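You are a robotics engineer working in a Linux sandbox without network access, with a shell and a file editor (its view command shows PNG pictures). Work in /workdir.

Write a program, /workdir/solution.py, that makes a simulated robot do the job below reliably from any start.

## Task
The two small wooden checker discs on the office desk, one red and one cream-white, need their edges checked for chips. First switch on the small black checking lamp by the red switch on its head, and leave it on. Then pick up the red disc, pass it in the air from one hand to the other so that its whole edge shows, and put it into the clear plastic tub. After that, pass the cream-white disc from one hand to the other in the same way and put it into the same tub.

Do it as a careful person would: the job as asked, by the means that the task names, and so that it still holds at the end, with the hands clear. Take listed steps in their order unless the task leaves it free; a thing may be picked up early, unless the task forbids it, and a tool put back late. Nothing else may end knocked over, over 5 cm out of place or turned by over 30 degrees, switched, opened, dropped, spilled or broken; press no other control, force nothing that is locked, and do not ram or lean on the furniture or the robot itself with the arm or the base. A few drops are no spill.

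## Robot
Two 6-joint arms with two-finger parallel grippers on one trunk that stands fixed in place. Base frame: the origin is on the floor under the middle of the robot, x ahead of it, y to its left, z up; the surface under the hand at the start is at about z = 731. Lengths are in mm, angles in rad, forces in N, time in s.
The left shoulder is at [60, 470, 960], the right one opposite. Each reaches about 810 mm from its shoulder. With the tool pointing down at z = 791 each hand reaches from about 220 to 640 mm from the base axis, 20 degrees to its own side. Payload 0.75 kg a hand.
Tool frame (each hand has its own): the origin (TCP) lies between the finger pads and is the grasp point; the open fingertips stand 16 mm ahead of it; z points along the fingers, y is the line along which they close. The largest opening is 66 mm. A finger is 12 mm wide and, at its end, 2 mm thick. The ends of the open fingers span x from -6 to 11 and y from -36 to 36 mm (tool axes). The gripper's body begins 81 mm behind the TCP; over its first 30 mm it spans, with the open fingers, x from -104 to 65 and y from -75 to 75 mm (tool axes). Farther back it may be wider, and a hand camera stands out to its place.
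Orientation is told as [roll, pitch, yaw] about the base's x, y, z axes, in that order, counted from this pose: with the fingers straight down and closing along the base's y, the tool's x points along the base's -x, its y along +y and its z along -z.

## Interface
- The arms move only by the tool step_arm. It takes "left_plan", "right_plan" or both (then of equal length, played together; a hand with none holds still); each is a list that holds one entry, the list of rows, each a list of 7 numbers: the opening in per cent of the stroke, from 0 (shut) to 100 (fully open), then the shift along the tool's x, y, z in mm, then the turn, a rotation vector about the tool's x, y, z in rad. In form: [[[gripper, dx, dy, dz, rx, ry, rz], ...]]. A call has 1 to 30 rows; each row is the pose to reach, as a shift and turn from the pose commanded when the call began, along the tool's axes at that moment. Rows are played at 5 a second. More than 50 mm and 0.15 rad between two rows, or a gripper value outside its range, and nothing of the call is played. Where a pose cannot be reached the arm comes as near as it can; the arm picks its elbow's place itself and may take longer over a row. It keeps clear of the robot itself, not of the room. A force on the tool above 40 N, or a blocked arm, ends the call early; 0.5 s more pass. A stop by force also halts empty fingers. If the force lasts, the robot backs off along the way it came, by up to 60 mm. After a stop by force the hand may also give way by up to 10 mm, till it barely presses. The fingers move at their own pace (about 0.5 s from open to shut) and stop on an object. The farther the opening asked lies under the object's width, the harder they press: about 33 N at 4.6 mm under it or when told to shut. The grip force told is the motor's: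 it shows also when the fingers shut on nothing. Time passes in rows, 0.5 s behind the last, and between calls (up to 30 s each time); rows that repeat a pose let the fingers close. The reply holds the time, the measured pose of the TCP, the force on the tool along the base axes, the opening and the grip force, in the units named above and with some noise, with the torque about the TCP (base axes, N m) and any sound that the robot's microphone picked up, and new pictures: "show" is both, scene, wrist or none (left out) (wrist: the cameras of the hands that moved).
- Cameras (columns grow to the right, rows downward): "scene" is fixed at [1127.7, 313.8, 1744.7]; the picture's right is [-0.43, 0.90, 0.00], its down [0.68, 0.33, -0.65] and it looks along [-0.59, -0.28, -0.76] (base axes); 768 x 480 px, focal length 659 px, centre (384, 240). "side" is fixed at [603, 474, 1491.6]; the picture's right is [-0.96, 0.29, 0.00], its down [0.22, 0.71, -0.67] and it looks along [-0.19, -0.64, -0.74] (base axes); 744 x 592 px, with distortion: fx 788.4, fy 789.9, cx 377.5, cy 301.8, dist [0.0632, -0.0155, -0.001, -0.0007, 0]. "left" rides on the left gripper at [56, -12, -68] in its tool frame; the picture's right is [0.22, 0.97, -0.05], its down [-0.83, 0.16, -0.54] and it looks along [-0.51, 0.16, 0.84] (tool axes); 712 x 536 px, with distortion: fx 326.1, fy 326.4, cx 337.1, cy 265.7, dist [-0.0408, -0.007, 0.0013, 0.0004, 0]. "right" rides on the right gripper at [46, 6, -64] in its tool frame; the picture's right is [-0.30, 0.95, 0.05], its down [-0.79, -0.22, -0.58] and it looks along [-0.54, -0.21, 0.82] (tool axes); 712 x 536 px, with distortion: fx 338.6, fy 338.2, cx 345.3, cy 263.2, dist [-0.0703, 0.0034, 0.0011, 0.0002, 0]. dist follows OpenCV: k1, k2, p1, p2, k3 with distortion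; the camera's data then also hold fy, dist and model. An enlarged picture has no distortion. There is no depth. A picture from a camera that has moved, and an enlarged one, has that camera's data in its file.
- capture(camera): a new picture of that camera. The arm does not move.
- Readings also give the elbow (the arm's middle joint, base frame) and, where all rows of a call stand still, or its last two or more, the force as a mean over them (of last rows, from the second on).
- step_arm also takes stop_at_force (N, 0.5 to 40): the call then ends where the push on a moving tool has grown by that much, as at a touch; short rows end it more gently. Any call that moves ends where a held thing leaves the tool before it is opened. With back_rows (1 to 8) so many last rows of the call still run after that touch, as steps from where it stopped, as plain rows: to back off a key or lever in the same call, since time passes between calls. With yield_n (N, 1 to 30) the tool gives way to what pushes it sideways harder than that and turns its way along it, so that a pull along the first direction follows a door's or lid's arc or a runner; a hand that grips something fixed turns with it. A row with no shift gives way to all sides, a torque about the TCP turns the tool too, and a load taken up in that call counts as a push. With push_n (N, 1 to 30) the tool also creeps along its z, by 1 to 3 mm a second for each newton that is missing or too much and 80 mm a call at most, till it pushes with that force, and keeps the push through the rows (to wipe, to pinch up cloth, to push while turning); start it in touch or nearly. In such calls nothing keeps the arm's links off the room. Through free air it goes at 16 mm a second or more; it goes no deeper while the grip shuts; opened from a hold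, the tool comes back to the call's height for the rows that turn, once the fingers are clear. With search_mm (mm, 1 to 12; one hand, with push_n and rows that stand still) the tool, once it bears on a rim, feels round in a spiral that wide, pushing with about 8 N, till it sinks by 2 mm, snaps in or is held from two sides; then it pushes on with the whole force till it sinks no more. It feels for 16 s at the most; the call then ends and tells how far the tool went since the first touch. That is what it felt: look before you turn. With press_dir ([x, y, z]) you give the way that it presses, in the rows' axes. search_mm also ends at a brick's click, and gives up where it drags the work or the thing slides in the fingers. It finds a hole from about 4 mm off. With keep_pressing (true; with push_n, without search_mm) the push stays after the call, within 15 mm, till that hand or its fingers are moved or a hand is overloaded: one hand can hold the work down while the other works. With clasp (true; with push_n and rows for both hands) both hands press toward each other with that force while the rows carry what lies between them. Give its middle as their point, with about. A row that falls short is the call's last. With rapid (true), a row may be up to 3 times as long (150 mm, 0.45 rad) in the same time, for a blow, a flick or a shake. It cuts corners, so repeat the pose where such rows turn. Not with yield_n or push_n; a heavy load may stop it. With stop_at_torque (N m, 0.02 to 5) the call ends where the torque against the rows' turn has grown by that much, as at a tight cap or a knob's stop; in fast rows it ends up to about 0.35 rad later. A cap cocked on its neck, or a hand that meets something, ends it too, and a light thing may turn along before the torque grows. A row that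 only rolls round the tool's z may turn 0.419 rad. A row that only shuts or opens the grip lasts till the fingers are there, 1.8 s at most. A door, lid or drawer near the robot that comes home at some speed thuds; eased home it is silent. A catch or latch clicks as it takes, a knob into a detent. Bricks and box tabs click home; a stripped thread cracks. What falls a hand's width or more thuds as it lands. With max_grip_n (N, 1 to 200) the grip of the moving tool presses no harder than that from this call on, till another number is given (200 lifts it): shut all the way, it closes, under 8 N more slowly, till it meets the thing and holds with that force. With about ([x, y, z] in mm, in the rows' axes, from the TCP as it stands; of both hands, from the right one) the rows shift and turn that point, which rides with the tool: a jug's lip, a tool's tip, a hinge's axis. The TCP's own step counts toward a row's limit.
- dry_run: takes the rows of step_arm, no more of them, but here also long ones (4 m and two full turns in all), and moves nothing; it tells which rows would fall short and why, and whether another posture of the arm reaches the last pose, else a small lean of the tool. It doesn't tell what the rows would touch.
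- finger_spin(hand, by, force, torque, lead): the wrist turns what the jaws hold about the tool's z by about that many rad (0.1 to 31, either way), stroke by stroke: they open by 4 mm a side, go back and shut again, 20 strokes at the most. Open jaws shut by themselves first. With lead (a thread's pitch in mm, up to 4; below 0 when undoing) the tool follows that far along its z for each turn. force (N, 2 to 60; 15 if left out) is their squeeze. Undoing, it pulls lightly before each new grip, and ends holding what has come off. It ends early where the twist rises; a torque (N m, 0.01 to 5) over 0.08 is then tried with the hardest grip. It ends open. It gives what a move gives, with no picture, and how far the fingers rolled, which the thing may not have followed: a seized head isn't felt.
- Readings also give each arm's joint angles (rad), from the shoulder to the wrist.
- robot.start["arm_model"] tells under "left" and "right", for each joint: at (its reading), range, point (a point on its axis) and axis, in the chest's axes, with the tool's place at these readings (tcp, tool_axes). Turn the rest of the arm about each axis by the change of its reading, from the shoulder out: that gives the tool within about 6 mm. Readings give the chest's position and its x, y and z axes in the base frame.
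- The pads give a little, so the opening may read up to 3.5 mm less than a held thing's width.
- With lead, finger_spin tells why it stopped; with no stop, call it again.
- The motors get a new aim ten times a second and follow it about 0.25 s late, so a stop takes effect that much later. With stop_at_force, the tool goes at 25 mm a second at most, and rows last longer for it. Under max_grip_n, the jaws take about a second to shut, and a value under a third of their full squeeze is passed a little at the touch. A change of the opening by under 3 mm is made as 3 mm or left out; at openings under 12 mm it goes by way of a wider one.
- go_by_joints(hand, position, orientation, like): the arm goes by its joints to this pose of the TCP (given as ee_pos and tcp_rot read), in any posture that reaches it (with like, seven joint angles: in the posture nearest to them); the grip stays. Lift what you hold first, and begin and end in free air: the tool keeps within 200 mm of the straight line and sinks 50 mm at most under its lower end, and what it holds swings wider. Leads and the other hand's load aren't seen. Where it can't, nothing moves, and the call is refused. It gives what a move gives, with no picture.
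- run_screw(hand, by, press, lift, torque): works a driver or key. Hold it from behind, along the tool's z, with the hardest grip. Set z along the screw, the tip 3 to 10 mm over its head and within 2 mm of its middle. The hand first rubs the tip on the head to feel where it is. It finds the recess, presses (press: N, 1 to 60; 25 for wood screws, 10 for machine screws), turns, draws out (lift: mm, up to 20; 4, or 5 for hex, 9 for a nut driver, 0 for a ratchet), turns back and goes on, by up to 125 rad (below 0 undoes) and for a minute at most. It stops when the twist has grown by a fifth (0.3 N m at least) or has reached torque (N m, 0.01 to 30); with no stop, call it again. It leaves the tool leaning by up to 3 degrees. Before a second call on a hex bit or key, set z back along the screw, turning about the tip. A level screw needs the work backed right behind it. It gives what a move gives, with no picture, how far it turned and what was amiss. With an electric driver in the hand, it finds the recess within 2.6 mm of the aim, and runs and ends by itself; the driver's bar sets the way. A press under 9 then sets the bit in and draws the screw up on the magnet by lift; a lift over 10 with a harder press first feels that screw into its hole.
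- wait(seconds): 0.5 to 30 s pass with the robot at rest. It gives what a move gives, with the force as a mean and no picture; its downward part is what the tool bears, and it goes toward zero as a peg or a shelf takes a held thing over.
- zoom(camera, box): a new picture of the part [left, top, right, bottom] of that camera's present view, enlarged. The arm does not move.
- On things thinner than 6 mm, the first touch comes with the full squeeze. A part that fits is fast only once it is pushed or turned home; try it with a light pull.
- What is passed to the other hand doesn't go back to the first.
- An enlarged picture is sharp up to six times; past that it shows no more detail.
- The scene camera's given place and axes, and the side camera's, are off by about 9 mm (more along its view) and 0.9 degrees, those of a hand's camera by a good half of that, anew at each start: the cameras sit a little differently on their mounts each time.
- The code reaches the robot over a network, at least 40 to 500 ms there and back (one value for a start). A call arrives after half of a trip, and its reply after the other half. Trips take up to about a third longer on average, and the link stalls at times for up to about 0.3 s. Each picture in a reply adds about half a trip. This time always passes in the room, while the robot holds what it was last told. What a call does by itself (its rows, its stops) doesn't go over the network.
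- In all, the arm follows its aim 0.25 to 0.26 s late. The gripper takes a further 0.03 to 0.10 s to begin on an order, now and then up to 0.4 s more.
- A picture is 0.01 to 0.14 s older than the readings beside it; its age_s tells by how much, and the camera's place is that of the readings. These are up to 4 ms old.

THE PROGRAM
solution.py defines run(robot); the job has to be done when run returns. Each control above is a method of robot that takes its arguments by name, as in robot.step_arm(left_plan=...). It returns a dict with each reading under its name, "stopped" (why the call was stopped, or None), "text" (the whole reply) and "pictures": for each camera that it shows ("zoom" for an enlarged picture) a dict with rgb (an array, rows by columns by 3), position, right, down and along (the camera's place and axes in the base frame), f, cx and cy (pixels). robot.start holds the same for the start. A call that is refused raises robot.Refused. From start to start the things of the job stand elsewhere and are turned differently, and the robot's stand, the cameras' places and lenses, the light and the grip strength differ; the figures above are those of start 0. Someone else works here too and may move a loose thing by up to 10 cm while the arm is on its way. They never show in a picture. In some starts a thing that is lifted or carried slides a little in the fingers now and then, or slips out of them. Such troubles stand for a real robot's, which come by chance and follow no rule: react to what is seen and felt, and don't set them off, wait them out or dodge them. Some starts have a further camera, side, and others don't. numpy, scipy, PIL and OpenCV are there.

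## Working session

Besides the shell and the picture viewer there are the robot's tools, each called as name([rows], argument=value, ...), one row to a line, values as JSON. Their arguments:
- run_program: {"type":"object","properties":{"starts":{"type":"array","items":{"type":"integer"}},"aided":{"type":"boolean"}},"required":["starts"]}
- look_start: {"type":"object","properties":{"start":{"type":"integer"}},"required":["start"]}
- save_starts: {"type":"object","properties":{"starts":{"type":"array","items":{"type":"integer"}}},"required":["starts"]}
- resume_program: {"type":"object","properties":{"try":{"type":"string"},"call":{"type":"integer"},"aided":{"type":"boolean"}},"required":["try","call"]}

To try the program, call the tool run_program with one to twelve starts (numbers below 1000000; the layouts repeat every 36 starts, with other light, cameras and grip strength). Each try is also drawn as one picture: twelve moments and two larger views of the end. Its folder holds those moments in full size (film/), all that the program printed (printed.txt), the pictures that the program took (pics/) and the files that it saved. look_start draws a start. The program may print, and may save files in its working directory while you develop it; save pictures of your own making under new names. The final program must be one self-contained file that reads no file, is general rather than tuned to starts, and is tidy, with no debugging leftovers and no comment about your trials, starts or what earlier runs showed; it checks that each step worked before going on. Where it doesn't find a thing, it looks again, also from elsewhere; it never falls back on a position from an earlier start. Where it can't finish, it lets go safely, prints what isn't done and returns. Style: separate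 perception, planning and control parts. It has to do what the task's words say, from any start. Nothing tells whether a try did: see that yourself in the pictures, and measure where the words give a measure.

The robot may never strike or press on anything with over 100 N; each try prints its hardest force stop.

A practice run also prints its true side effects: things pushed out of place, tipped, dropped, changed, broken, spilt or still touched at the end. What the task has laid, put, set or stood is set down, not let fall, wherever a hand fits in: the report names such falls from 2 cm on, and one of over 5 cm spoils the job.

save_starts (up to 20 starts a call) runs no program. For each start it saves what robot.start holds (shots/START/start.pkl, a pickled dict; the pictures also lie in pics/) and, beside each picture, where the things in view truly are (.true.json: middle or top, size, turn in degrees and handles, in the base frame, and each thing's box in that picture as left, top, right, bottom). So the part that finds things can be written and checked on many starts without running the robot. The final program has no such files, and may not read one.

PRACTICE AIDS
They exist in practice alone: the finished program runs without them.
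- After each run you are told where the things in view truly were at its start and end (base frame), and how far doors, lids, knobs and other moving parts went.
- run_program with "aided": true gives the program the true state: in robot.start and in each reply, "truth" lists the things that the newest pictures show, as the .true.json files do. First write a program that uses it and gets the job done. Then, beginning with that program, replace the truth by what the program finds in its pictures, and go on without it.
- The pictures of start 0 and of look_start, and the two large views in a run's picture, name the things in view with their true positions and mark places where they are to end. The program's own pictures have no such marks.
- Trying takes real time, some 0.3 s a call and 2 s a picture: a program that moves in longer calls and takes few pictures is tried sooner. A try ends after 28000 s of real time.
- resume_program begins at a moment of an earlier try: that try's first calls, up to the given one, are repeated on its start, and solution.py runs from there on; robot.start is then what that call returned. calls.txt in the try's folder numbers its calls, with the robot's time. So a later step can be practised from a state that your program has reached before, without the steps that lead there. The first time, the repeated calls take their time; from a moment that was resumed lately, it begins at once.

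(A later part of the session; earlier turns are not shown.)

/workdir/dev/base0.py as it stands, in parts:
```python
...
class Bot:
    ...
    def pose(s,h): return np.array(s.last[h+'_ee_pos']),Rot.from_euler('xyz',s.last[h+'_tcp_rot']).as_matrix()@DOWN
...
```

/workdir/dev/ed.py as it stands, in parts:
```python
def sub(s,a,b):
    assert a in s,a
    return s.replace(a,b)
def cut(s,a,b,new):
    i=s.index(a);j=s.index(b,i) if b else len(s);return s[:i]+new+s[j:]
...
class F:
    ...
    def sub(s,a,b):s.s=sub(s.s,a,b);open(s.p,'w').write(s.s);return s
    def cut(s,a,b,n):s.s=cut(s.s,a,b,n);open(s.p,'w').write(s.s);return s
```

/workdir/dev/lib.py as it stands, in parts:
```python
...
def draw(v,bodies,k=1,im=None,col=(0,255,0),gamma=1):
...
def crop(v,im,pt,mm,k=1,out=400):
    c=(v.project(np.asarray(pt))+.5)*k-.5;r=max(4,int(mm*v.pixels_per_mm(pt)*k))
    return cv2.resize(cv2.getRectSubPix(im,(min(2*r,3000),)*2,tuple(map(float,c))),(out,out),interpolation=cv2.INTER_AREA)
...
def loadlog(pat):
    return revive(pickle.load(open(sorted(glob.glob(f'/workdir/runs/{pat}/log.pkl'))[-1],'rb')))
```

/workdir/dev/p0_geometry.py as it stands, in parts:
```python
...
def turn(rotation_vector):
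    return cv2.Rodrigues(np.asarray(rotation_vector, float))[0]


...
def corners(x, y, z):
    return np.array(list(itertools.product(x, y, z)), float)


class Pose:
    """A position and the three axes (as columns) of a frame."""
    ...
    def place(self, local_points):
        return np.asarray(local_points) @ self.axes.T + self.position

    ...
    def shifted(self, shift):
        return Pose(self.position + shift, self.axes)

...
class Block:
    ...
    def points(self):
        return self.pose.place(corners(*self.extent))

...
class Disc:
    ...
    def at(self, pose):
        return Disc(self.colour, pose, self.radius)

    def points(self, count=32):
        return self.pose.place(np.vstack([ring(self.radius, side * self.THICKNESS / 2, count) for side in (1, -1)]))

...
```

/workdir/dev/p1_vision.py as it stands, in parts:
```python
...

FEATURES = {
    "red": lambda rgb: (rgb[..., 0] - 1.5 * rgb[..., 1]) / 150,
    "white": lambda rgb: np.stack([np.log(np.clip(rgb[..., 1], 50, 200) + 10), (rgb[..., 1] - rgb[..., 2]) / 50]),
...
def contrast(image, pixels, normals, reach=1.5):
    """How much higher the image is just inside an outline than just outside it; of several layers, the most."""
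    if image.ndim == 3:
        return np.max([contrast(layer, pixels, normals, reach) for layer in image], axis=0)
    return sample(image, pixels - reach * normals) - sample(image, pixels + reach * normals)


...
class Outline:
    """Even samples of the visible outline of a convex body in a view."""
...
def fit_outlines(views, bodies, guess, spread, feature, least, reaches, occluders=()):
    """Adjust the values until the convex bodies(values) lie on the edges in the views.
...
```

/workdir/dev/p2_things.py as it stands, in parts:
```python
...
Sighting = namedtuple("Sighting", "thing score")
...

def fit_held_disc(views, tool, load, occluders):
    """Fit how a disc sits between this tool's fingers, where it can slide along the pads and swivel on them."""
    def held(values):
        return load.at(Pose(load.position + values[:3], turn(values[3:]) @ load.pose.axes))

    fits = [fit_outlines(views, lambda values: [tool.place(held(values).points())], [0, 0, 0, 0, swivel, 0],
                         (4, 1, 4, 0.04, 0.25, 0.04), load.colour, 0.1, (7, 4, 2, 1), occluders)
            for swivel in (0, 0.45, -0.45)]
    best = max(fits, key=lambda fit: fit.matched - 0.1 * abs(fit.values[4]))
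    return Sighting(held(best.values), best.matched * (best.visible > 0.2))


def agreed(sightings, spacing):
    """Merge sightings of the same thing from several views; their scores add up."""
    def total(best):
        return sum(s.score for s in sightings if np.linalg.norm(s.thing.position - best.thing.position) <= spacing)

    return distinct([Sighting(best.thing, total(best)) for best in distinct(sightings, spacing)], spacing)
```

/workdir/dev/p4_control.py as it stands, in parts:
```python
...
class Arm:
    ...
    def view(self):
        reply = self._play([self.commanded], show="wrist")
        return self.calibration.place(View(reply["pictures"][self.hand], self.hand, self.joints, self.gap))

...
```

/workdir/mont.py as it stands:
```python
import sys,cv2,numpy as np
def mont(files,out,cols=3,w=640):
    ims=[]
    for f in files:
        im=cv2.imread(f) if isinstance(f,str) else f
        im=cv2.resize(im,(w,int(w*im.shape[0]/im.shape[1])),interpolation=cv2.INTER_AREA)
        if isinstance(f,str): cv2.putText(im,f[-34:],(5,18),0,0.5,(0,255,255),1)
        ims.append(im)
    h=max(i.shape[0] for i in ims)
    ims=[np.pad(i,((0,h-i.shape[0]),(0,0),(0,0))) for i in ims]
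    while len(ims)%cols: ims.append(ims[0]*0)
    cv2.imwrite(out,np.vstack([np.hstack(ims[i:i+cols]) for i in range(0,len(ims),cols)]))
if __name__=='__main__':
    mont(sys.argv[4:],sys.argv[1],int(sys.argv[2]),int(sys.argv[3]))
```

```bash
cd /workdir && cat dev/p4_control.py dev/p5_job.py
```

```text
# ======================================================================================
# Control
# ======================================================================================

class Stopped(StepFailed):
    """A move ended early."""


def read_tool(reply, hand):
    axes = Rotation.from_euler("xyz", reply[f"{hand}_tcp_rot"]).as_matrix() @ POINTING_DOWN
    return Pose(reply[f"{hand}_ee_pos"], axes)


def read_joints(reply, hand):
    """The six joints' readings, refined by the tool's pose, which is told more finely."""
    tool, coarse = read_tool(reply, hand), np.delete(reply[f"{hand}_joint angles"], 2)

    def misfit(joints):
        error = tool.inverse() @ ideal_tool(hand, joints)
        return np.r_[error.position / 0.03, turn_vector(error.axes) / 0.0005]

    return robust_fit(misfit, coarse, coarse, np.full(6, 0.01), (1e6, 1e6))


def friction_band(joints):
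    """Middle and half width of the range in which a joint's command may lead it without moving it."""
    upper_reach = (about_y(joints[1]) @ UPPER_ARM)[0]
    load = (25 * upper_reach + 13.4 * FOREARM * np.sin(joints[1] + joints[2])) / 1000
    middle = np.array([0, -4.15 - 2.7 * load, -4.25, 0, 0, 0])
    half_width = np.array([2.2, 8.85 + 1.3 * abs(load), 7.25, 2.5, 2.7, 2.0])
    return middle / 1000, half_width / 1000


class Arm:
    """Drives one arm by joint postures, making up for the sag and the friction of its joints."""

    FAST, STEADY, GENTLE = 34.0, 18.0, 7.0
    LEVERAGE = np.array([600, 600, 450, 150, 200, 60])
    HARDEST_WRIST_LEAD = 0.08
    LONG_REACH = 1.25

    def __init__(self, robot, hand, calibration):
        self.robot, self.hand, self.calibration = robot, hand, calibration
        self._read(robot.start)
        self.commanded, self.opening = self.joints, self.gap
        self.load = None

    @property
    def model(self):
        return self.calibration.models[self.hand]

    @property
    def tool(self):
        return self.model.tool(self.joints)

    def miss(self, goal):
        """How far the fingertips are from where this posture has them."""
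        tips = corners([FINGERTIP[0]], (-20, 20), [FINGERTIP[2]])
        return np.linalg.norm(self.tool.place(tips) - self.model.tool(goal).place(tips), axis=1).max()

    def has_lost_load(self):
        return self.load is not None and self.gap < 2.5

    def take_command(self):
        """Command the present pose outright, as all later moves count from the pose commanded before."""
        command = self.joints + friction_band(self.joints)[0]
        tool = ideal_tool(self.hand, command)
        self._call(self.robot.go_by_joints, command, hand=self.hand, position=tool.position.tolist(),
                   orientation=Rotation.from_matrix(tool.axes @ POINTING_DOWN).as_euler("xyz").tolist(),
                   like=np.insert(command, 2, 0).tolist())

    def follow(self, path, pace):
        """Move through the postures, by at most pace mm in a row.

        At a long reach the joints' friction alone can pass for a push; a move that is stopped there goes on.
        """
        for tries_left in (2, 1, 0):
            try:
                return self._play(self._commands(path, pace))
            except Stopped:
                if not tries_left or self.joints[2] > self.LONG_REACH:
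                    raise
                path = path[np.argmin([self.miss(joints) for joints in path]):]
                pace = min(pace, self.STEADY) * 0.7

    def settle(self, goal, tolerance, tries=4):
        """Correct the command until the arm is at the goal, without bearing hard on what stops it."""
        for _ in range(tries):
            if self.miss(goal) < tolerance:
                break
            error, lead = goal - self.joints, self.commanded - self.joints
            middle, half_width = friction_band(goal)
            needed = middle + 0.8 * np.sign(error) * half_width
            lead = np.where((error * (lead - needed) > 0) | (np.arange(6) > 2), lead, needed)
            bound = half_width + [0.008, 0.008, 0.008, 0.016, 0.016, 0.016]
            lead = np.clip(lead, middle - bound, middle + bound)
            self._play([np.where(np.abs(error) * self.LEVERAGE > tolerance / 3, goal + lead, self.commanded)] * 2)
        return self.miss(goal)

    def pry_up(self, height):
        """Raise the fingertips to this height against a resistance; tells whether they got there.

        Only the wrist moves, because the friction of the big joints would count toward the force limit.
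        """
        for _ in range(12):
            missing = height - self.tool.place(FINGERTIP)[2]
            if missing < 1.5:
                return True
            if np.linalg.norm((self.commanded - self.joints)[3:5]) > self.HARDEST_WRIST_LEAD:
                break
            _, wrist, tool = arm_links(self.hand, self.commanded)
            axes = turn(unit(np.cross(tool.axes[:, 2], UP)) * min(missing, 8) / WRIST_TO_TCP) @ tool.axes
            command = min(ideal_joints(self.hand, Pose(wrist + WRIST_TO_TCP * axes[:, 2], axes)),
                          key=lambda joints: np.abs(joints - self.commanded).sum())
            self._play([(self.commanded + command) / 2, command, command])
        return False

    def set_opening(self, gap):
        self.opening = float(np.clip(gap, 0, FULL_GAP))
        self._play([self.commanded] * 4)

    def view(self):
        reply = self._play([self.commanded], show="wrist")
        return self.calibration.place(View(reply["pictures"][self.hand], self.hand, self.joints, self.gap))

    def update(self):
        self._play([self.commanded])

    def _commands(self, path, pace):
        """One command for each row, with a soft start and end; each leads its posture by the joints' friction."""
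        path = np.array([self.joints, *path])
        gone = np.r_[0, np.cumsum([self._stride(a, b) + 1e-6 for a, b in zip(path, path[1:])])]
        count = int(gone[-1] / pace) + 3
        speeds = np.minimum(np.minimum(np.arange(1, count + 1), np.arange(count, 0, -1)), 3)
        marks = gone[-1] * speeds.cumsum() / speeds.sum()
        commands, lead, previous = [], self.commanded - self.joints, self.joints
        for joints in np.transpose([np.interp(marks, gone, column) for column in path.T]):
            middle, half_width = friction_band(joints)
            moving = np.abs(joints - previous) * self.LEVERAGE > 0.3
            lead = np.where(moving, middle + np.sign(joints - previous) * half_width, lead)
            previous = np.where(moving, joints, previous)
            commands.append(joints + lead)
        return commands + commands[-1:]

    def _stride(self, first, second):
        """The tool's way between two postures; a turn counts as the shift that takes as long."""
        step = ideal_tool(self.hand, first).inverse() @ ideal_tool(self.hand, second)
        return max(np.linalg.norm(step.position), 310 * np.linalg.norm(turn_vector(step.axes)),
                   200 * np.abs(second - first).max())

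    def _play(self, commands, **options):
        steps = [self.commanded]
        for command in commands:
            steps += list(np.linspace(steps[-1], command, int(self._stride(steps[-1], command) / 43) + 2)[1:])
        for first in range(1, len(steps), 30):
            batch = steps[first:first + 30]
            origin = ideal_tool(self.hand, self.commanded).inverse()
            moves = [origin @ ideal_tool(self.hand, joints) for joints in batch]
            rows = [np.r_[100 * self.opening / FULL_GAP, move.position, turn_vector(move.axes)].tolist()
                    for move in moves]
            reply = self._call(self.robot.step_arm, batch[-1], **{f"{self.hand}_plan": [rows]}, **options)
        return reply

    def _call(self, control, command, **arguments):
        try:
            reply = control(**arguments)
        except self.robot.Refused as refusal:
            raise StepFailed(f"the {self.hand} arm refused a move: {refusal}") from refusal
        self._read(reply)
        self.commanded = self.joints if reply["stopped"] else command
        if self.has_lost_load():
            raise StepFailed(f"the {self.load.colour} disc slipped from the {self.hand} hand")
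        if reply["stopped"]:
            raise Stopped(reply["stopped"])
        return reply

    def _read(self, reply):
        self.joints = read_joints(reply, self.hand)
        self.gap = min(reply[f"{self.hand}_finger_gap"], FULL_GAP)


class Station:
    """Both arms together with what is known of the things round them; moves them without collisions."""

    TRAVEL_HEIGHT = 205.0

    def __init__(self, robot):
        self.robot = robot
        self.calibration = Calibration({hand: read_tool(robot.start, hand).inverse()
                                        @ given_pose(robot.start["pictures"][hand]) for hand in HANDS})
        self.arms = {hand: Arm(robot, hand, self.calibration) for hand in HANDS}
        self.things = {}

    @property
    def desk_z(self):
        return self.calibration.desk_z

    def space(self, hand, gap=None, at=None, alone=False):
        """A hand's workspace; the thing that it works at, and with alone the other arm, are no obstacles."""
        arm, other = self.arms[hand], self.arms[OTHER[hand]]
        obstacles = [TRUNK, *(thing for name, thing in self.things.items() if name != at)]
        if "lamp" not in self.things:
            obstacles.append(Desk(self.desk_z + Lamp.PIVOT_HEIGHT + 20))
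        elif at == "lamp":
            obstacles += [Desk(self.desk_z), *self.things[at].parts]
        else:
            obstacles.append(Desk(self.desk_z, self.things[at].position if at else None))
        if not alone:
            obstacles.append(Workspace(other.model, other.gap, []).body(other.joints))
        return Workspace(arm.model, arm.gap if gap is None else gap, obstacles, arm.load)

    def travel(self, hand, goal, height=None):
        """Go to a posture; unless a height over the desk is given, long ways lead over all that stands on it."""
        arm, space = self.arms[hand], self.space(hand)
        if height is None:
            way = np.linalg.norm(level(space.tip(goal) - space.tip(arm.joints)))
            height = self.TRAVEL_HEIGHT if way > 150 else 0.0
        arm.follow(space.route(arm.joints, goal, self.desk_z + height), Arm.STEADY if arm.load else Arm.FAST)

    def glide(self, hand, goal, pace=Arm.GENTLE):
        """Go straight to a posture close by."""
        arm = self.arms[hand]
        arm.follow(self.space(hand).line(arm.joints, goal) or [goal], pace)

    def draw_back(self, hand, length, rise=0.0):
        """Pull the hand back along its fingers, and up."""
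        arm = self.arms[hand]
        shift = rise * UP - length * arm.tool.axes[:, 2]
        goal = arm.model.joints(arm.tool.shifted(shift), arm.joints)
        if goal is None or np.abs(goal - arm.joints).max() > 1.0:
            goal = self.space(hand).with_tip_at(arm.joints, arm.tool.place(FINGERTIP) + shift)
        self.glide(hand, goal, 1.5 * Arm.GENTLE)

    def park(self, hand):
        goal = parked_posture(self.arms[hand].model)
        if self.arms[hand].miss(goal) > 40:
            self.travel(hand, goal)

    def look(self, hand, target, viewpoint):
        """Views of the target from about this viewpoint: one, or none if the hand can't get there."""
        goal = viewing_posture(self.space(hand), target, viewpoint)
        if goal is None:
            return []
        self.travel(hand, goal)
        return [self.arms[hand].view()]

    def overviews(self, fresh=True):
        """Views of the fixed cameras, new or from the start."""
        cameras = [name for name in self.robot.start["pictures"] if name not in HANDS]
        return [View((self.robot.capture(camera=name) if fresh else self.robot.start)["pictures"][name])
                for name in cameras]


# ======================================================================================
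# The job
# ======================================================================================

COLOURS = ("red", "white")
FINDERS = {
    "lamp": find_lamps,
    "red": lambda view, desk_z: find_lying_discs(view, "red", desk_z),
    "white": lambda view, desk_z: find_lying_discs(view, "white", desk_z),
    "tub": find_tubs,
}
SURE_SCORE = {"lamp": 0.9, "red": 1.6, "white": 1.6, "tub": 1.35}
SURVEY = (Viewpoint(260, 0, 290, -0.9), Viewpoint(120, 90, 320, -0.4), Viewpoint(170, 0, 250),
          Viewpoint(120, -90, 320, 0.4), Viewpoint(300, 0, 250, 0.9))


def nearer_hand(point):
    return min(HANDS, key=lambda hand: np.linalg.norm(point - SHOULDER[hand]))


def need(plan, what):
    if plan is None:
        raise StepFailed(f"found no way to {what}")
    return plan


class Job:
    def __init__(self, robot):
        self.station = Station(robot)
        self.arms, self.things = self.station.arms, self.station.things
        self.passed, self.contents = set(), []

    # ---- finding the things ----

    def sightings(self, name, views, spacing):
        return agreed([s for view in views for s in FINDERS[name](view, self.station.desk_z)], spacing)

    def recognise(self, name, views):
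        """Take note of the thing if several hand views agree on it."""
        found = self.sightings(name, views, 14)
        if not found or found[0].score < SURE_SCORE[name]:
            return False
        thing = found[0].thing
        if name == "lamp":
            self.things[name] = fit_lamp(views, thing).thing
        elif name == "tub":
            self.things[name] = fit_tub(views, thing).thing
        else:
            self.things[name] = fit_lying_disc(views, thing, 1.5).thing
        return True

    def search(self, name, hints=()):
        """Look for a thing from high up: at the hints, where the fixed cameras now suggest, and then all over."""
        def places():
            yield from hints
            for hand in HANDS:
                if not self.arms[hand].load:
                    self.station.park(hand)
            yield from (s.thing.position for s in self.sightings(name, self.station.overviews(), 60)[:3])
            yield from corners((400, 650), (0, -300, 300, 620), [self.station.desk_z])

        for place in places():
            hand = nearer_hand(place)
            self.station.park(OTHER[hand])
            views = [view for side in (70, -70) for view in self.station.look(hand, place, Viewpoint(200, side, 340))]
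            if self.recognise(name, views):
                return self.things[name]
        raise StepFailed(f"cannot find the {name}")

    def survey(self):
        """Calibrate both arms over the desk, and find all the things."""
        station = self.station
        overviews = station.overviews(fresh=False)
        guesses = {name: [s.thing for s in self.sightings(name, overviews, 60)[:2]] for name in FINDERS}
        if guesses["lamp"]:
            self.things["lamp"] = guesses["lamp"][0]
        discs = guesses["red"][:1]
        discs += [disc for disc in guesses["white"] if discs and np.linalg.norm(disc.position - discs[0].position) < 400][:1]
        middle = np.mean([disc.position for disc in discs] + [[480, 0, station.desk_z]], axis=0)
        views = []
        for hand in HANDS[::-1]:
            station.park(OTHER[hand])
            views += [view for viewpoint in SURVEY for view in station.look(hand, middle, viewpoint)]
        if min(station.calibration.survey(views, middle).values()) < 60:
            raise StepFailed("cannot calibrate the arms")
        for name in FINDERS:
            if name == "tub" or not self.recognise(name, views):
                self.search(name, [thing.position for thing in guesses[name]])

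    # ---- the lamp ----

    def inspect_lever(self, hand, standoff):
        """Find the lever anew from two places in front of it."""
        arm, views = self.arms[hand], []
        tool = arm.model.tool(standoff)
        aside = self.station.space(hand).with_tip_at(standoff, tool.place(FINGERTIP - [0, 0, 70]) + 15 * UP)
        for goal in (aside, standoff):
            self.station.travel(hand, goal)
            views.append(arm.view())
        lamp, matched = fit_lamp(views, self.things["lamp"])
        if matched < 0.5:
            raise StepFailed("cannot make out the lamp's switch")
        self.things["lamp"] = lamp
        return lamp

    def switch_on_lamp(self):
        station = self.station
        flip = need(plan_flip([station.space(hand, 0.0, "lamp", alone=True) for hand in HANDS], self.things["lamp"]),
                    "reach the lamp's switch")
        arm = self.arms[flip.hand]
        station.park(OTHER[flip.hand])
        lamp = self.inspect_lever(flip.hand, flip.postures[0])
        standoff, under, raised = need(chain(arm.model, flip_tools(lamp, flip.axes), arm.joints), "flip the switch")
        arm.set_opening(0)
        station.glide(flip.hand, under)
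        arm.settle(under, 1.5)
        arm.pry_up(arm.model.tool(raised).place(FINGERTIP)[2])
        station.glide(flip.hand, under)
        station.glide(flip.hand, standoff)
        arm.set_opening(FULL_GAP)
        if self.inspect_lever(flip.hand, standoff).lever_angle < 0:
            raise StepFailed("the switch did not flip")

    # ---- picking up ----

    def sight_disc(self, colour, view):
        """Note where the view shows the lying disc; tells how far that is from where it was thought to be."""
        known = self.things[colour]
        for disc, _ in find_lying_discs(view, colour, self.station.desk_z, known.radius):
            self.things[colour] = disc
            return np.linalg.norm(disc.position - known.position)
        return None

    def reach_round(self, colour, hand, planner):
        """Put the open fingers round the lying disc as the planner says; None if it finds no way."""
        station, arm = self.station, self.arms[hand]
        for _ in range(5):
            disc = self.things[colour]
            plan = planner(station.space(hand, grasp_gap(disc), colour, alone=True), disc)
            if plan is None:
                return None
            if arm.miss(plan.postures[0]) < 8:
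                station.glide(hand, plan.postures[1])
                arm.settle(plan.postures[1], 1.2)
                return plan
            station.park(OTHER[hand])
            arm.opening = grasp_gap(disc)
            station.travel(hand, plan.postures[0])
            view = arm.view()
            if self.sight_disc(colour, view) is None:
                self.search(colour, [disc.position])
        raise StepFailed(f"cannot get over the {colour} disc")

    def pick_up(self, colour, hand):
        """Take the disc by its edge; where it is out of this hand's reach, the other one first shoves it nearer."""
        station, arm, other = self.station, self.arms[hand], OTHER[hand]
        for _ in range(8):
            if self.reach_round(colour, hand, lambda space, disc: plan_grasp(space, disc, arm.joints)):
                break
            slide = need(self.reach_round(colour, other, lambda space, disc: plan_slide(space, disc, SHOULDER[hand])),
                         f"reach the {colour} disc")
            for joints in slide.postures[2:]:
                self.arms[other].follow([joints], Arm.GENTLE)
        disc = self.things[colour]
        arm.view()
        arm.set_opening(0)
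        if abs(arm.gap + 1.5 - 2 * disc.radius) > 4:
            raise StepFailed(f"the fingers missed the {colour} disc")
        held = arm.tool.inverse() @ disc.pose
        arm.load = disc.at(held.shifted([0, -held.position[1], 0]))
        del self.things[colour]
        station.draw_back(hand, 15, 45)

    # ---- passing on ----

    def measure_load(self, holder, hands):
        arm = self.arms[holder]
        views = [self.arms[hand].view() for hand in hands]
        fingers = [body for other in self.arms.values() for body in finger_bodies(other.tool, other.gap)]
        load, matched = fit_held_disc(views, arm.tool, arm.load, fingers)
        if matched > 0.5:
            arm.load = load

    def pass_over(self, giver):
        station, taker = self.station, OTHER[giver]
        giving, taking = self.arms[giver], self.arms[taker]
        plan = need(plan_handover(station.space(giver, alone=True), station.space(taker, 36, alone=True), giving.load,
                                  station.calibration.bare_desk() + 85 * UP), "bring the hands together")
        station.travel(giver, plan.giving, 60)
        taking.opening = 36
        station.travel(taker, plan.taking)
        for standoff in (28, 0):
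            self.measure_load(giver, HANDS)
            goal = need(chain(taking.model, pinch_tools(giving.tool, giving.load, plan.side, [standoff]), taking.joints),
                        "take the disc over")[0]
            station.glide(taker, goal)
            taking.settle(goal, 1.3 + standoff / 10)
        self.measure_load(giver, HANDS)
        taking.set_opening(0)
        if not 3.5 < taking.gap < 14:
            raise StepFailed("the second hand missed the disc")
        load = giving.load.at(taking.tool.inverse() @ giving.tool @ giving.load.pose)
        giving.set_opening(grasp_gap(load))
        giving.load, taking.load = None, load
        taking.update()
        self.passed.add(load.colour)
        station.draw_back(giver, 70)
        self.measure_load(taker, HANDS)
        station.park(giver)

    # ---- putting down ----

    def put_in_tub(self, hand):
        station, arm = self.station, self.arms[hand]
        for _ in range(5):
            tub = self.things["tub"]
            tools = need(plan_release(station.space(hand, release_gap(arm.load), "tub", alone=True), tub, self.contents, arm.load),
                         "reach into the tub")
            station.travel(hand, chain(arm.model, tools)[0], tub.height + 35)
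            view = arm.view()
            self.things["tub"], score = fit_tub([view], tub, 0.002)
            shift = self.things["tub"].position - tub.position
            if score < 0.6:
                self.search("tub", [tub.position])
            elif np.linalg.norm(shift) < 8:
                break
        over, inside = chain(arm.model, [tool.shifted(shift) for tool in tools]) or chain(arm.model, tools)
        station.glide(hand, inside)
        arm.settle(inside, 2.5, tries=2)
        arm.view()
        load, arm.load = arm.load, None
        arm.set_opening(release_gap(load))
        self.contents.append(load.at(arm.tool @ load.pose))
        station.glide(hand, over)
        arm.opening = FULL_GAP
        for side in (50, -50):
            fit_tub(station.look(hand, self.things["tub"].position, Viewpoint(30, side, 260, aim=0.45)), self.things["tub"])

    def move_disc(self, colour):
        taker = nearer_hand(self.things["tub"].position)
        giver = OTHER[taker]
        for attempt in range(4):
            try:
                hand = taker if colour in self.passed else giver
                if not self.arms[hand].load:
                    if colour not in self.things:
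                        self.search(colour, [self.lost_at])
                    self.pick_up(colour, hand)
                if colour not in self.passed:
                    self.pass_over(giver)
                return self.put_in_tub(taker)
            except StepFailed as trouble:
                print(trouble)
                for hand, arm in self.arms.items():
                    if arm.has_lost_load():
                        self.lost_at = level(arm.tool.position) + self.station.desk_z * UP
                        print(arm.tool.position)
                        arm.load = None
                        arm.view()
                        self.station.overviews()
                    if not arm.load and arm.miss(parked_posture(arm.model)) > 40:
                        self.station.draw_back(hand, 50, 20)
                        arm.set_opening(FULL_GAP)

    def run(self):
        for arm in self.arms.values():
            arm.take_command()
        self.survey()
        self.switch_on_lamp()
        for colour in COLOURS:
            self.move_disc(colour)
        for hand in HANDS:
            self.station.park(hand)


def run(robot):
    Job(robot).run()
```

```bash
cd /workdir && cat dev/harness.py dev/lib.py dev/ed.py n.sh
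```

```text
# ---------------- development harness (not part of the final program) ----------------
import pickle as _pickle, traceback as _tb, time as _time, copy as _copy, sys as _sys
np.set_printoptions(precision=1, suppress=True, linewidth=220)
_LOG, _NOTES, _ST = [], [], {"call": 0, "clock": 0, "truth": None}
def _note(*a): _NOTES.append("%3d %5.1f " % (_ST["call"], _ST["clock"]) + " ".join(str(x) for x in a))
def _plain(x):
    if isinstance(x, View):
        d = {k: v for k, v in x.__dict__.items() if k not in ("_features",)}
        return ("@", "View", _plain(d))
    if isinstance(x, tuple) and hasattr(x, "_fields"): return ("@t", type(x).__name__, [_plain(v) for v in x])
    if isinstance(x, (list, tuple)): return [_plain(v) for v in x]
    if isinstance(x, dict): return {k: _plain(v) for k, v in x.items()}
    if callable(x): return None
    if type(x).__name__ in globals() and hasattr(x, "__dict__"): return ("@", type(x).__name__, _plain(x.__dict__))
    return x
def _short(x):
    if isinstance(x, list): return "[" + ", ".join(_short(v) for v in x[:3]) + "]"
    if isinstance(x, Sighting): return "%.2f %s" % (x.score, _short(x.thing))
    if isinstance(x, Disc): return "%s %s r%.1f n%s" % (x.colour, x.position, x.radius, np.round(100 * x.pose.axes[:, 2]).astype(int))
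    if isinstance(x, Tub): return "tub %s s%.3f" % (x.position, x.scale)
    if isinstance(x, Lamp): return "lamp %s f%.1f a%.1f" % (x.position, np.degrees(x.facing), np.degrees(x.lever_angle))
    if hasattr(x, "_fields") and hasattr(x, "axes"):
        return "%s az%.0f tilt%.0f yz%.2f q%s" % (getattr(x, "hand", ""), np.degrees(heading(x.axes[:, 2])), np.degrees(np.arccos(-x.axes[2, 2])), x.axes[2, 1], np.round(np.degrees(x.postures[1])).astype(int))
    if isinstance(x, Pose): return "%s az%.0f tilt%.0f xz%.2f yz%.2f" % (x.position, np.degrees(heading(x.axes[:, 2])), np.degrees(np.arccos(-x.axes[2, 2])), x.axes[2, 0], x.axes[2, 1])
    if isinstance(x, float): return "%.2f" % x
    return str(x)[:150].replace("\n", " ")
def _spy(name, quiet=False):
    f = globals()[name]
    def g(*a, **k):
        depth = _ST.get("depth", 0); _ST["depth"] = depth + 1; t = _time.process_time()
        try: r = f(*a, **k)
        finally: _ST["depth"] = depth
        if depth == 0:
            _LOG.append((name, _ST["call"], _plain(a), _plain(k), _plain(r), _ST["truth"]))
            if not quiet or r: _note("  #%d" % (len(_LOG) - 1), name, _short(r), "(%.1fs)" % (_time.process_time() - t))
        return r
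    globals()[name] = g
    for k, v in FINDERS.items():
        if v is f: FINDERS[k] = g
for _n in list(globals()):
    if _n.startswith(("find_", "fit_", "plan_")) and _n not in ("find_edges", "fit_outlines"): _spy(_n, _n.startswith("find_"))
def _trace(cls, name, after=None):
    f = getattr(cls, name)
    def g(self, *a, **k):
        if after is None: _note(">", name, *[x for x in a if isinstance(x, str)])
        r = f(self, *a, **k)
        if after: _note("  " + name, after(self, r, *a, **k))
        return r
    setattr(cls, name, g)
for _c in [c for n, c in globals().items() if n in ("Job", "Scout", "Hands", "Handling")]:
    for _n, _f in list(vars(_c).items()):
        if callable(_f) and not _n.startswith("__") and _n != "sightings": _trace(_c, _n)
def _err(s, goal): return "%s miss %.1f d%s dq%s tip%s" % (s.hand, s.miss(goal), s.tool.place(FINGERTIP) - s.model.tool(goal).place(FINGERTIP), 1000 * (s.joints - goal), s.tool.place(FINGERTIP) - s.calibration.desk_z * UP) + " F%s" % _ST.get(s.hand)
_trace(Arm, "follow", lambda s, r, path, *a, **k: _err(s, path[-1]))
_trace(Arm, "settle", lambda s, r, goal, *a, **k: _err(s, goal))
_trace(Arm, "set_opening", lambda s, r, g, *a, **k: "%s %.1f -> %.1f" % (s.hand, g, s.gap))
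_trace(Calibration, "survey", lambda s, r, v, m: (_LOG.append(("survey", _ST["call"], _plain([v, m, s.models]), {}, r, _ST["truth"])), "#%d %s desk %.1f" % (len(_LOG) - 1, r, s.desk_z))[1])
_pry = Arm.pry_up
def _pry2(s, h):
    _ST["pry"] = (s, h)
    try: return _pry(s, h)
    finally: _ST["pry"] = None
Arm.pry_up = _pry2
_call0 = Arm._call
def _call1(s, *a, **k):
    r = _call0(s, *a, **k)
    if _ST.get("pry"): _note("  pry %.1f" % (s.tool.place(FINGERTIP)[2] - _ST["pry"][1]), s.tool.place(FINGERTIP)[:2], 1000 * (s.commanded - s.joints), _ST[s.hand], {k: v for k, v in r.items() if "sound" in k or "hear" in k})
    return r
Arm._call = _call1
class _Robot:
    def __init__(s, r): s.r, s.start, s.Refused = r, r.start, r.Refused
    def __getattr__(s, name):
        def g(**k):
            r = getattr(s.r, name)(**k); _ST["call"] += 1; _ST["clock"] = r.get("clock", _ST["clock"])
            if r.get("pictures"): _ST["truth"] = r.get("truth")
            for h in HANDS:
                if h + "_contact_force" in r: _ST[h] = np.round(r[h + "_contact_force"]).astype(int)
            head = r["text"].split("clock:")[0].strip()
            if r["stopped"] or len(head) > 70: _note("!!", r["stopped"], "|", head[:400].replace("\n", " "))
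            return r
        return g
_run = run
def run(robot):
    try: _run(_Robot(robot))
    except Exception:
        print(_tb.format_exc()[-250:]); _note(_tb.format_exc()[-600:])
    open("notes.txt", "w").write("\n".join(_NOTES) + "\n"); _pickle.dump(_LOG, open("log.pkl", "wb"))
    print("calls", _ST["call"], "clock", _ST["clock"])
import pickle,json,time,sys,os
sys.path.insert(0,'/workdir')
from mont import mont
for f in sorted(os.listdir('/workdir/dev')):
    if f[0]=='p' and f[1].isdigit():exec(compile(open(f'/workdir/dev/{f}').read(),f,'exec'))
np.set_printoptions(precision=2,suppress=True,linewidth=200)
def rd(r,h): return Pose(r[h+'_ee_pos'],Rotation.from_euler('xyz',r[h+'_tcp_rot']).as_matrix()@POINTING_DOWN)
def load004(st):
    log=pickle.load(open(f'runs/004_start{st}/log.pkl','rb'));s=log[0][1]
    mounts={h:rd(s,h).inverse()@given_pose(s['pictures'][h]) for h in HANDS}
    V={h:[] for h in HANDS}
    for tag,r in log:
        if tag=='view':
            for h in r['pictures']:
                q=np.delete(r[h+'_joint angles'],2)
                q2=min(ideal_joints(h,rd(r,h)),key=lambda a:np.abs(a-q).sum())
                V[h].append(View(r['pictures'][h],h,q2,66))
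    mid=np.mean([o['centre'] for o in s['truth'] if o['name']=='checker'],0)
    c=Calibration(mounts);fn=f'/tmp/cal{st}.pkl'
    if not os.path.exists(fn):
        c.survey([V[h][i] for h in HANDS for i in range(2,18,2)],mid);pickle.dump(([c.models[h].errors for h in HANDS],c.desk_z),open(fn,'wb'))
    e,c.desk_z=pickle.load(open(fn,'rb'))
    for h,x in zip(HANDS,e):c.models[h]=c.models[h].with_errors(x)
    for h in HANDS:
        for v in V[h]:c.place(v)
    return s,c,V
def true_lamp(T):
    o=[o for o in T if 'switch' in o['name']][0]
    return Lamp(o['pivot'],heading(o['axis'])+np.pi/2,np.radians(o['now']))
def draw(v,bodies,k=1,im=None,col=(0,255,0),gamma=1):
    if im is None: im=cv2.resize(((v.rgb[...,::-1]/255.)**gamma*255).astype('u1'),None,fx=k,fy=k,interpolation=cv2.INTER_CUBIC)
    for b in bodies:
        p=((v.project(b)+.5)*k-.5)
        if len(b)==8:
            for i in range(8):
                for j in(1,2,4):
                    if not i&j:
                        l=(v.project(np.linspace(b[i],b[i|j],12))+.5)*k-.5
                        cv2.polylines(im,[(l*8).astype('i4')],False,col,1,cv2.LINE_AA,3)
        else: cv2.polylines(im,[cv2.convexHull((p*8).astype('i4'))],True,col,1,cv2.LINE_AA,3)
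    return im
def crop(v,im,pt,mm,k=1,out=400):
    c=(v.project(np.asarray(pt))+.5)*k-.5;r=max(4,int(mm*v.pixels_per_mm(pt)*k))
    return cv2.resize(cv2.getRectSubPix(im,(min(2*r,3000),)*2,tuple(map(float,c))),(out,out),interpolation=cv2.INTER_AREA)
def revive(x):
    if isinstance(x,tuple) and len(x)==3 and isinstance(x[0],str) and x[0]=='@':
        o=object.__new__(globals()[x[1]]);o.__dict__.update(revive(x[2]))
        if x[1]=='View':o._features={}
        if x[1]=='Tub':o=Tub(o.position,o.scale)
        if x[1]=='Lamp':o=Lamp(o.position,o.facing,o.lever_angle)
        return o
    if isinstance(x,tuple) and len(x)==3 and isinstance(x[0],str) and x[0]=='@t':
        try:return globals()[x[1]](*revive(x[2]))
        except Exception:return revive(x[2])
    if isinstance(x,(list,tuple)):return [revive(v) for v in x]
    if isinstance(x,dict):return {k:revive(v) for k,v in x.items()}
    return x
import glob
def loadlog(pat):
    return revive(pickle.load(open(sorted(glob.glob(f'/workdir/runs/{pat}/log.pkl'))[-1],'rb')))
def sub(s,a,b):
    assert a in s,a
    return s.replace(a,b)
def cut(s,a,b,new):
    i=s.index(a);j=s.index(b,i) if b else len(s);return s[:i]+new+s[j:]
import glob
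class F:
    def __init__(s,n):s.p=glob.glob(f'/workdir/dev/{n}*.py')[0];s.s=open(s.p).read()
    def sub(s,a,b):s.s=sub(s.s,a,b);open(s.p,'w').write(s.s);return s
    def cut(s,a,b,n):s.s=cut(s.s,a,b,n);open(s.p,'w').write(s.s);return s
#!/bin/bash
# n.sh dir [from] [to] [regex]
awk -v a=${2:-0} -v b=${3:-9999} '$1>=a && $1<=b' /workdir/runs/$1/notes.txt | grep -E "${4:-.}" | sed 's/dq\[[^]]*\]//; s/n\[  0   0 100\]//g; s/([0-9.]*s)$//; s/  */ /g' | cut -c1-${W:-170}
```

View /workdir/start0/pics/000_scene.png

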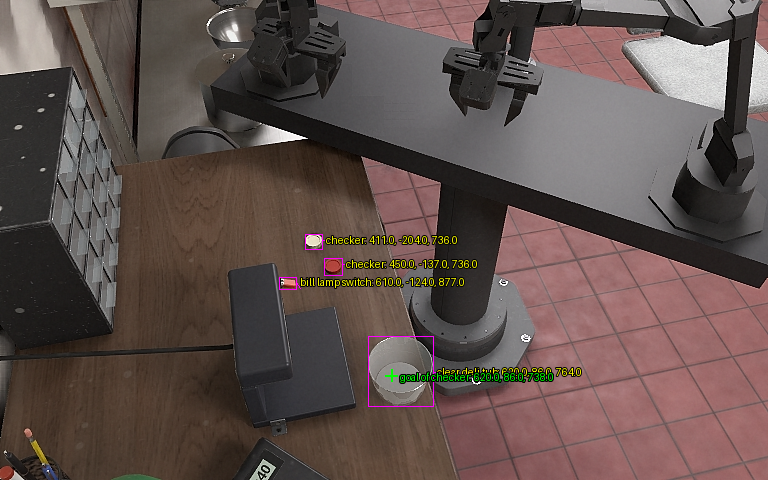

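```bash
cd /workdir && ./n.sh 011_start1 0 9999 'held|> |set_op|plan_' | tail -60; ls runs/011_start1
```

```text
 0 0.0 > run
 2 1.8 > survey
 24 48.2 > recognise lamp
 24 48.2 > recognise red
 24 48.2 > recognise white
 24 48.2 > search tub
 28 68.9 > recognise tub
 28 68.9 > switch_on_lamp
 28 68.9 #45 plan_flip left az-42 tilt88 yz0.00 q[ 42 63 66 4 -37 -2] 
 28 68.9 > inspect_lever left
 33 79.7 set_opening left 0.0 -> 0.0
 49 107.3 set_opening left 66.0 -> 65.9
 49 107.3 > inspect_lever left
 53 113.1 > move_disc red
 53 113.1 > pick_up red right
 53 113.1 > reach_round red right
 53 113.1 #48 plan_grasp az51 tilt30 yz0.00 q[ 50 36 112 -1 4 3] 
 56 123.5 > sight_disc red
 56 123.5 #50 plan_grasp az51 tilt30 yz0.00 q[ 50 36 112 -1 4 3] 
 59 129.0 set_opening right 0.0 -> 33.3
 60 131.5 > pass_over right
 60 131.5 #51 plan_handover Handover(giving=array([ 0.4, 0.7, 1.8, -1.6, -0.9, 0.8]), taking=array([ 0.7, 0.8, 1.3, 1.5, 0.7, -0.3]), side=-1) 
 62 141.3 > measure_load right
 64 143.2 #52 fit_held_disc 1.00 red [ 4.5 -0. 15.1] r17.1 n[-49 1 -87] 
 65 146.1 > measure_load right
 67 148.1 #53 fit_held_disc 0.92 red [ 4.3 -0.1 15.5] r17.1 n[-49 1 -87] 
 71 154.0 > measure_load right
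 73 155.9 #54 fit_held_disc 0.91 red [ 4.3 -0.1 15.4] r17.1 n[-49 1 -87] 
 74 157.8 set_opening left 0.0 -> 7.6
 75 159.7 set_opening right 52.3 -> 51.9
 77 163.3 > measure_load left
 79 165.3 #55 fit_held_disc 0.91 red [ 3. 0.2 19.9] r17.1 n[ 1 -100 2] 
 80 170.8 > put_in_tub left
 80 170.8 #56 plan_release [[674.6 266.5 849.4] az-15 tilt26 xz-0.00 yz0.44, [694.5 261.3 767.1] az-15 tilt26 xz-0.00 yz0.44] 
 86 192.7 set_opening left 16.9 -> 17.5
 91 204.6 > move_disc white
 91 204.6 > pick_up white right
 91 204.6 > reach_round white right
 91 204.6 #60 plan_grasp az34 tilt30 yz0.00 q[ 34 40 101 0 10 2] 
 94 213.9 > sight_disc white
 94 213.9 #62 plan_grasp az34 tilt30 yz0.00 q[ 34 40 101 0 10 2] 
101 224.0 set_opening right 0.0 -> 33.0
102 226.5 > pass_over right
102 226.5 #63 plan_handover Handover(giving=array([ 0.4, 0.7, 1.8, -1.6, -0.9, 0.8]), taking=array([ 0.7, 0.8, 1.3, 1.5, 0.7, -0.3]), side=-1) 
104 236.9 > measure_load right
106 238.8 #64 fit_held_disc 0.79 white [ 9.8 -0.9 12.9] r17.7 n[-35 -4 -94] 
107 243.5 > measure_load right
109 245.4 #65 fit_held_disc 0.73 white [10.9 -1.5 13.3] r17.7 n[-49 3 -87] 
114 253.4 > measure_load right
116 255.4 #66 fit_held_disc 0.69 white [ 8. 1.6 15. ] r17.7 n[-42 -2 -91] 
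117 257.3 set_opening left 0.0 -> 7.6
118 259.0 set_opening right 53.4 -> 53.1
120 262.7 > measure_load left
122 264.6 #67 fit_held_disc 0.86 white [ 5.2 -0.3 13. ] r17.7 n[ 2 -100 1] 
123 270.2 > put_in_tub left
123 270.2 #68 plan_release [[657.6 277.9 845.6] az-16 tilt13 xz-0.23 yz0.04, [672.8 273.7 772.2] az-16 tilt13 xz-0.23 yz0.04] 
129 288.5 set_opening left 16.7 -> 17.5
calls.txt
film
film.png
log.pkl
notes.txt
pics
printed.txt
solution.py
```

```bash
cd /workdir && cat > dev/h1.py <<'E'
exec(open('dev/lib.py').read())
ims=[]
for st in (1,2,7,4):
    L=loadlog(f'011_start{st}')
    E=[e for e in L if e[0]=='fit_held_disc' and e[2][2].colour=='white']
    for e in (E[0],E[1],E[3]):
        views,tool,load,occ=e[2]
        if e is E[1]: load=E[0][2][2]
        for v in views:
            im=draw(v,[tool.place(load.points())],1,col=(255,0,0))
            ims.append(crop(v,im,tool.place(load.position),34,1,260))
mont(ims,'/tmp/a.png',6,260)
E
python3 dev/h1.py
```

```text
(no output)
```

View /tmp/a.png

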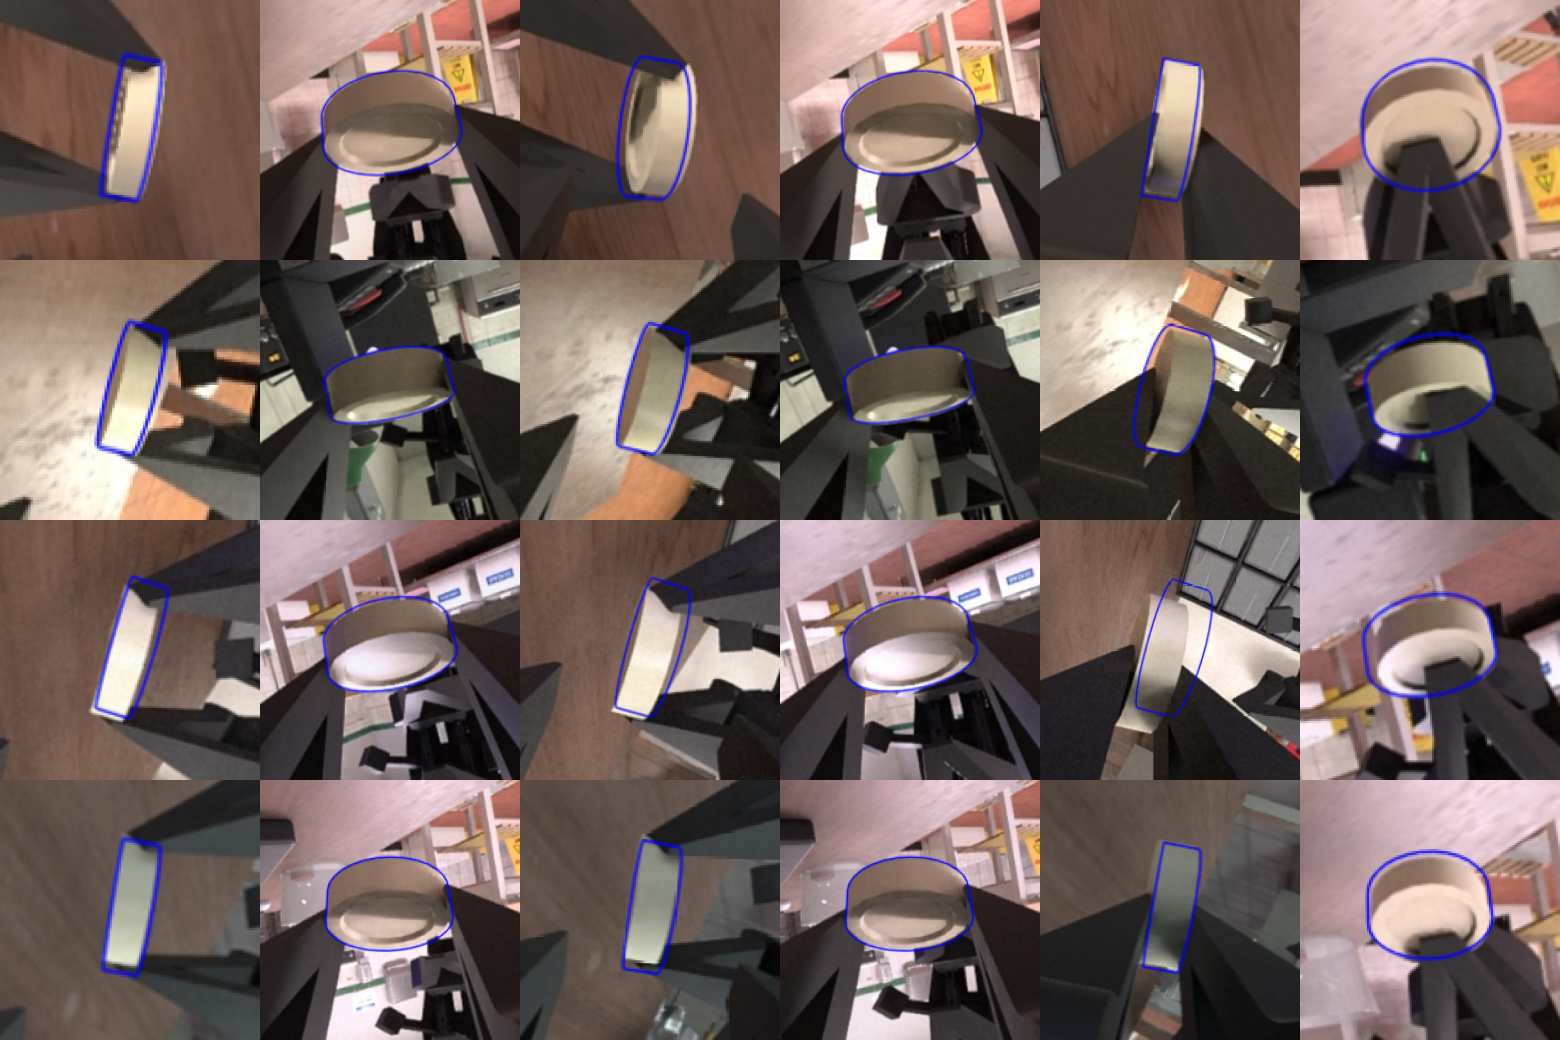

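```bash
cd /workdir && cat > /tmp/e.py <<'E'
exec(open('dev/ed.py').read())
F('p1').sub('''FEATURES = {
''','''def any_change(rgb):
    """Layers of which at least one falls at any edge, be it one of brightness or of hue."""
    red, green, blue = np.moveaxis(np.log(rgb + 25), -1, 0)
    layers = np.stack([blue, 3 * (red - green), 3 * (green - blue)])
    return np.concatenate([layers, -layers])


FEATURES = {
    "any": any_change,
''')
F('p2').cut('def fit_held_disc','def agreed','''def fit_held_disc(views, tool, load, occluders):
    """Fit how a disc sits between this tool's fingers, where it can slide along the pads and swivel on them."""
    feature = "red" if load.colour == "red" else "any"

    def held(values):
        return load.at(Pose(load.position + values[:3], turn(values[3:]) @ load.pose.axes))

    def bodies(values):
        return [tool.place(held(values).points())]

    def edge_strength(values):
        outlines = [Outline(view, bodies(values)[0], occluders) for view in views]
        steps = np.concatenate([contrast(o.view.feature(feature), o.pixels, o.normals, 5) for o in outlines])
        return np.clip(steps, 0, 0.3).sum() / (len(steps) + 10)

    def refined(seed):
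        fit = fit_outlines(views, bodies, seed, (2, 0.7, 2, 0.02, 0.06, 0.02), feature, 0.07, (2.5, 1.5, 1), occluders)
        change = np.linalg.norm(fit.values * [1, 1, 1, 20, 20, 20])
        return Sighting(held(fit.values), fit.matched * (fit.visible > 0.2) - change / 150)

    unmoved = refined(np.zeros(6))
    if unmoved.score > 0.92:
        return unmoved
    slides = np.arange(-12.0, 13.0, 3.0)
    seeds = sorted((np.array([x, 0, z, 0, swivel, 0]) for x, z, swivel in corners(slides, slides, (0, -0.35, 0.35))),
                   key=edge_strength)
    return max([unmoved, *map(refined, seeds[-8:])], key=lambda sighting: sighting.score)


''')
E
python3 /tmp/e.py; cat > dev/h2.py <<'E'
exec(open('dev/lib.py').read())
np.set_printoptions(precision=1)
rng=np.random.default_rng(0)
for st in (1,2,3,4,5,7):
    L=loadlog(f'011_start{st}')
    for col in ('red','white'):
        E=[e for e in L if e[0]=='fit_held_disc' and e[2][2].colour==col]
        out=[]
        for i in (0,1,3):
            views,tool,load,occ=E[i][2]
            if i==1: load=E[0][2][2]
            t=time.time();a=fit_held_disc(views,tool,load,occ)
            d=rng.uniform(-8,8,3)*[1,0,1]
            b=fit_held_disc(views,tool,load.at(load.pose.shifted(d)),occ)
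            out.append("%.2f %s %3.0f | %.2f e%.1f %3.0f"%(a.score,a.thing.position-load.position,np.degrees(np.arccos(min(1,a.thing.pose.axes[:,2]@load.pose.axes[:,2]))),b.score,np.linalg.norm(b.thing.position-a.thing.position),np.degrees(np.arccos(min(1,b.thing.pose.axes[:,2]@load.pose.axes[:,2])))))
        print(st,col[0],' || '.join(out),'%.1f'%(time.time()-t))
E
python3 dev/h2.py
```

```text
1 r 0.99 [-0.9 -0.   1.4]   1 | 0.94 e0.3   0 || 0.91 [-1.1 -0.1  1.8]   1 | 0.87 e0.2   1 || 0.92 [-0.  -1.2  1. ]   1 | 0.91 e0.0   1 0.8
1 w 0.94 [-0.2  0.5  1. ]   0 | 0.89 e0.0   1 || 0.93 [-0.7  0.4  2.2]   2 | 0.90 e0.2   2 || 0.92 [ 0.1  0.1 -0.7]   4 | 0.87 e0.1   4 0.5
2 r 1.00 [-0.1  0.1 -0.2]   1 | 0.95 e0.2   1 || 0.98 [-0.2  0.2  0.1]   1 | 0.95 e0.1   1 || 0.96 [-0.8 -0.6 -0.2]   1 | 0.91 e0.1   1 0.4
2 w 0.97 [-0.3  0.5 -0.3]   1 | 0.92 e0.1   1 || 0.98 [-0.1  0.8 -0.8]   2 | 0.96 e0.4   1 || 0.99 [ 0.5  0.1 -1.1]   3 | 0.98 e0.6   3 0.0
3 r 0.98 [-0.2 -0.1  0.5]   1 | 0.96 e1.3   1 || 0.98 [-0.5 -0.1  1. ]   1 | 0.96 e0.0   1 || 1.00 [ 0.2  0.1 -0.1]   1 | 0.99 e0.0   1 0.0
3 w 0.95 [ 0.1 -0.5 -1.3]   2 | 0.93 e0.5   2 || 0.96 [ 0.3 -0.4 -1.7]   3 | 0.92 e0.9   4 || 0.97 [ 0.1 -0.9 -2.2]   1 | 0.94 e0.0   1 0.5
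4 r 0.96 [ 2.  -0.7  3. ]   1 | 0.95 e0.0   1 || 0.94 [ 2.2 -0.5  2.5]   1 | 0.92 e0.7   1 || 0.96 [ 0.8 -0.2  0. ]   1 | 0.89 e1.2   1 0.8
4 w 0.94 [-0.1 -0.4  0.7]   1 | 0.95 e0.0   1 || 0.96 [ 0.4 -0.1 -0.2]   2 | 0.92 e0.1   2 || 0.93 [ 0.7 -0.7 -2.5]   0 | 0.87 e0.4   0 0.5
5 r 0.95 [-0.8 -0.4 -0.6]   1 | 0.96 e0.0   1 || 0.95 [-1.  -0.5 -0.4]   1 | 0.91 e1.5  12 || 1.00 [ 0.   0.2 -0.3]   1 | 0.94 e0.1   1 0.4
5 w 0.93 [-0.9 -0.6  0.7]   2 | 0.95 e0.6   3 || 0.97 [-0.6 -0.6  0.2]   1 | 0.98 e0.1   1 || 0.88 [-0.4 -1.7  0.1]   1 | 0.84 e0.9   0 0.9
7 r 0.95 [-0.6  0.5  2. ]   2 | 0.88 e0.1   2 || 0.93 [-0.8  0.1  2.7]   2 | 0.90 e0.0   2 || 0.83 [-0.7 -0.2  1.3]   1 | 0.83 e0.1   1 0.8
7 w 0.98 [-0.7  0.7  1.9]   2 | 0.94 e0.2   2 || 0.96 [ 0.9  1.1 -0.8]   5 | 0.95 e1.2   5 || 0.77 [-0.1 -2.1 -4.8]   0 | 0.74 e1.8   0 1.0
```

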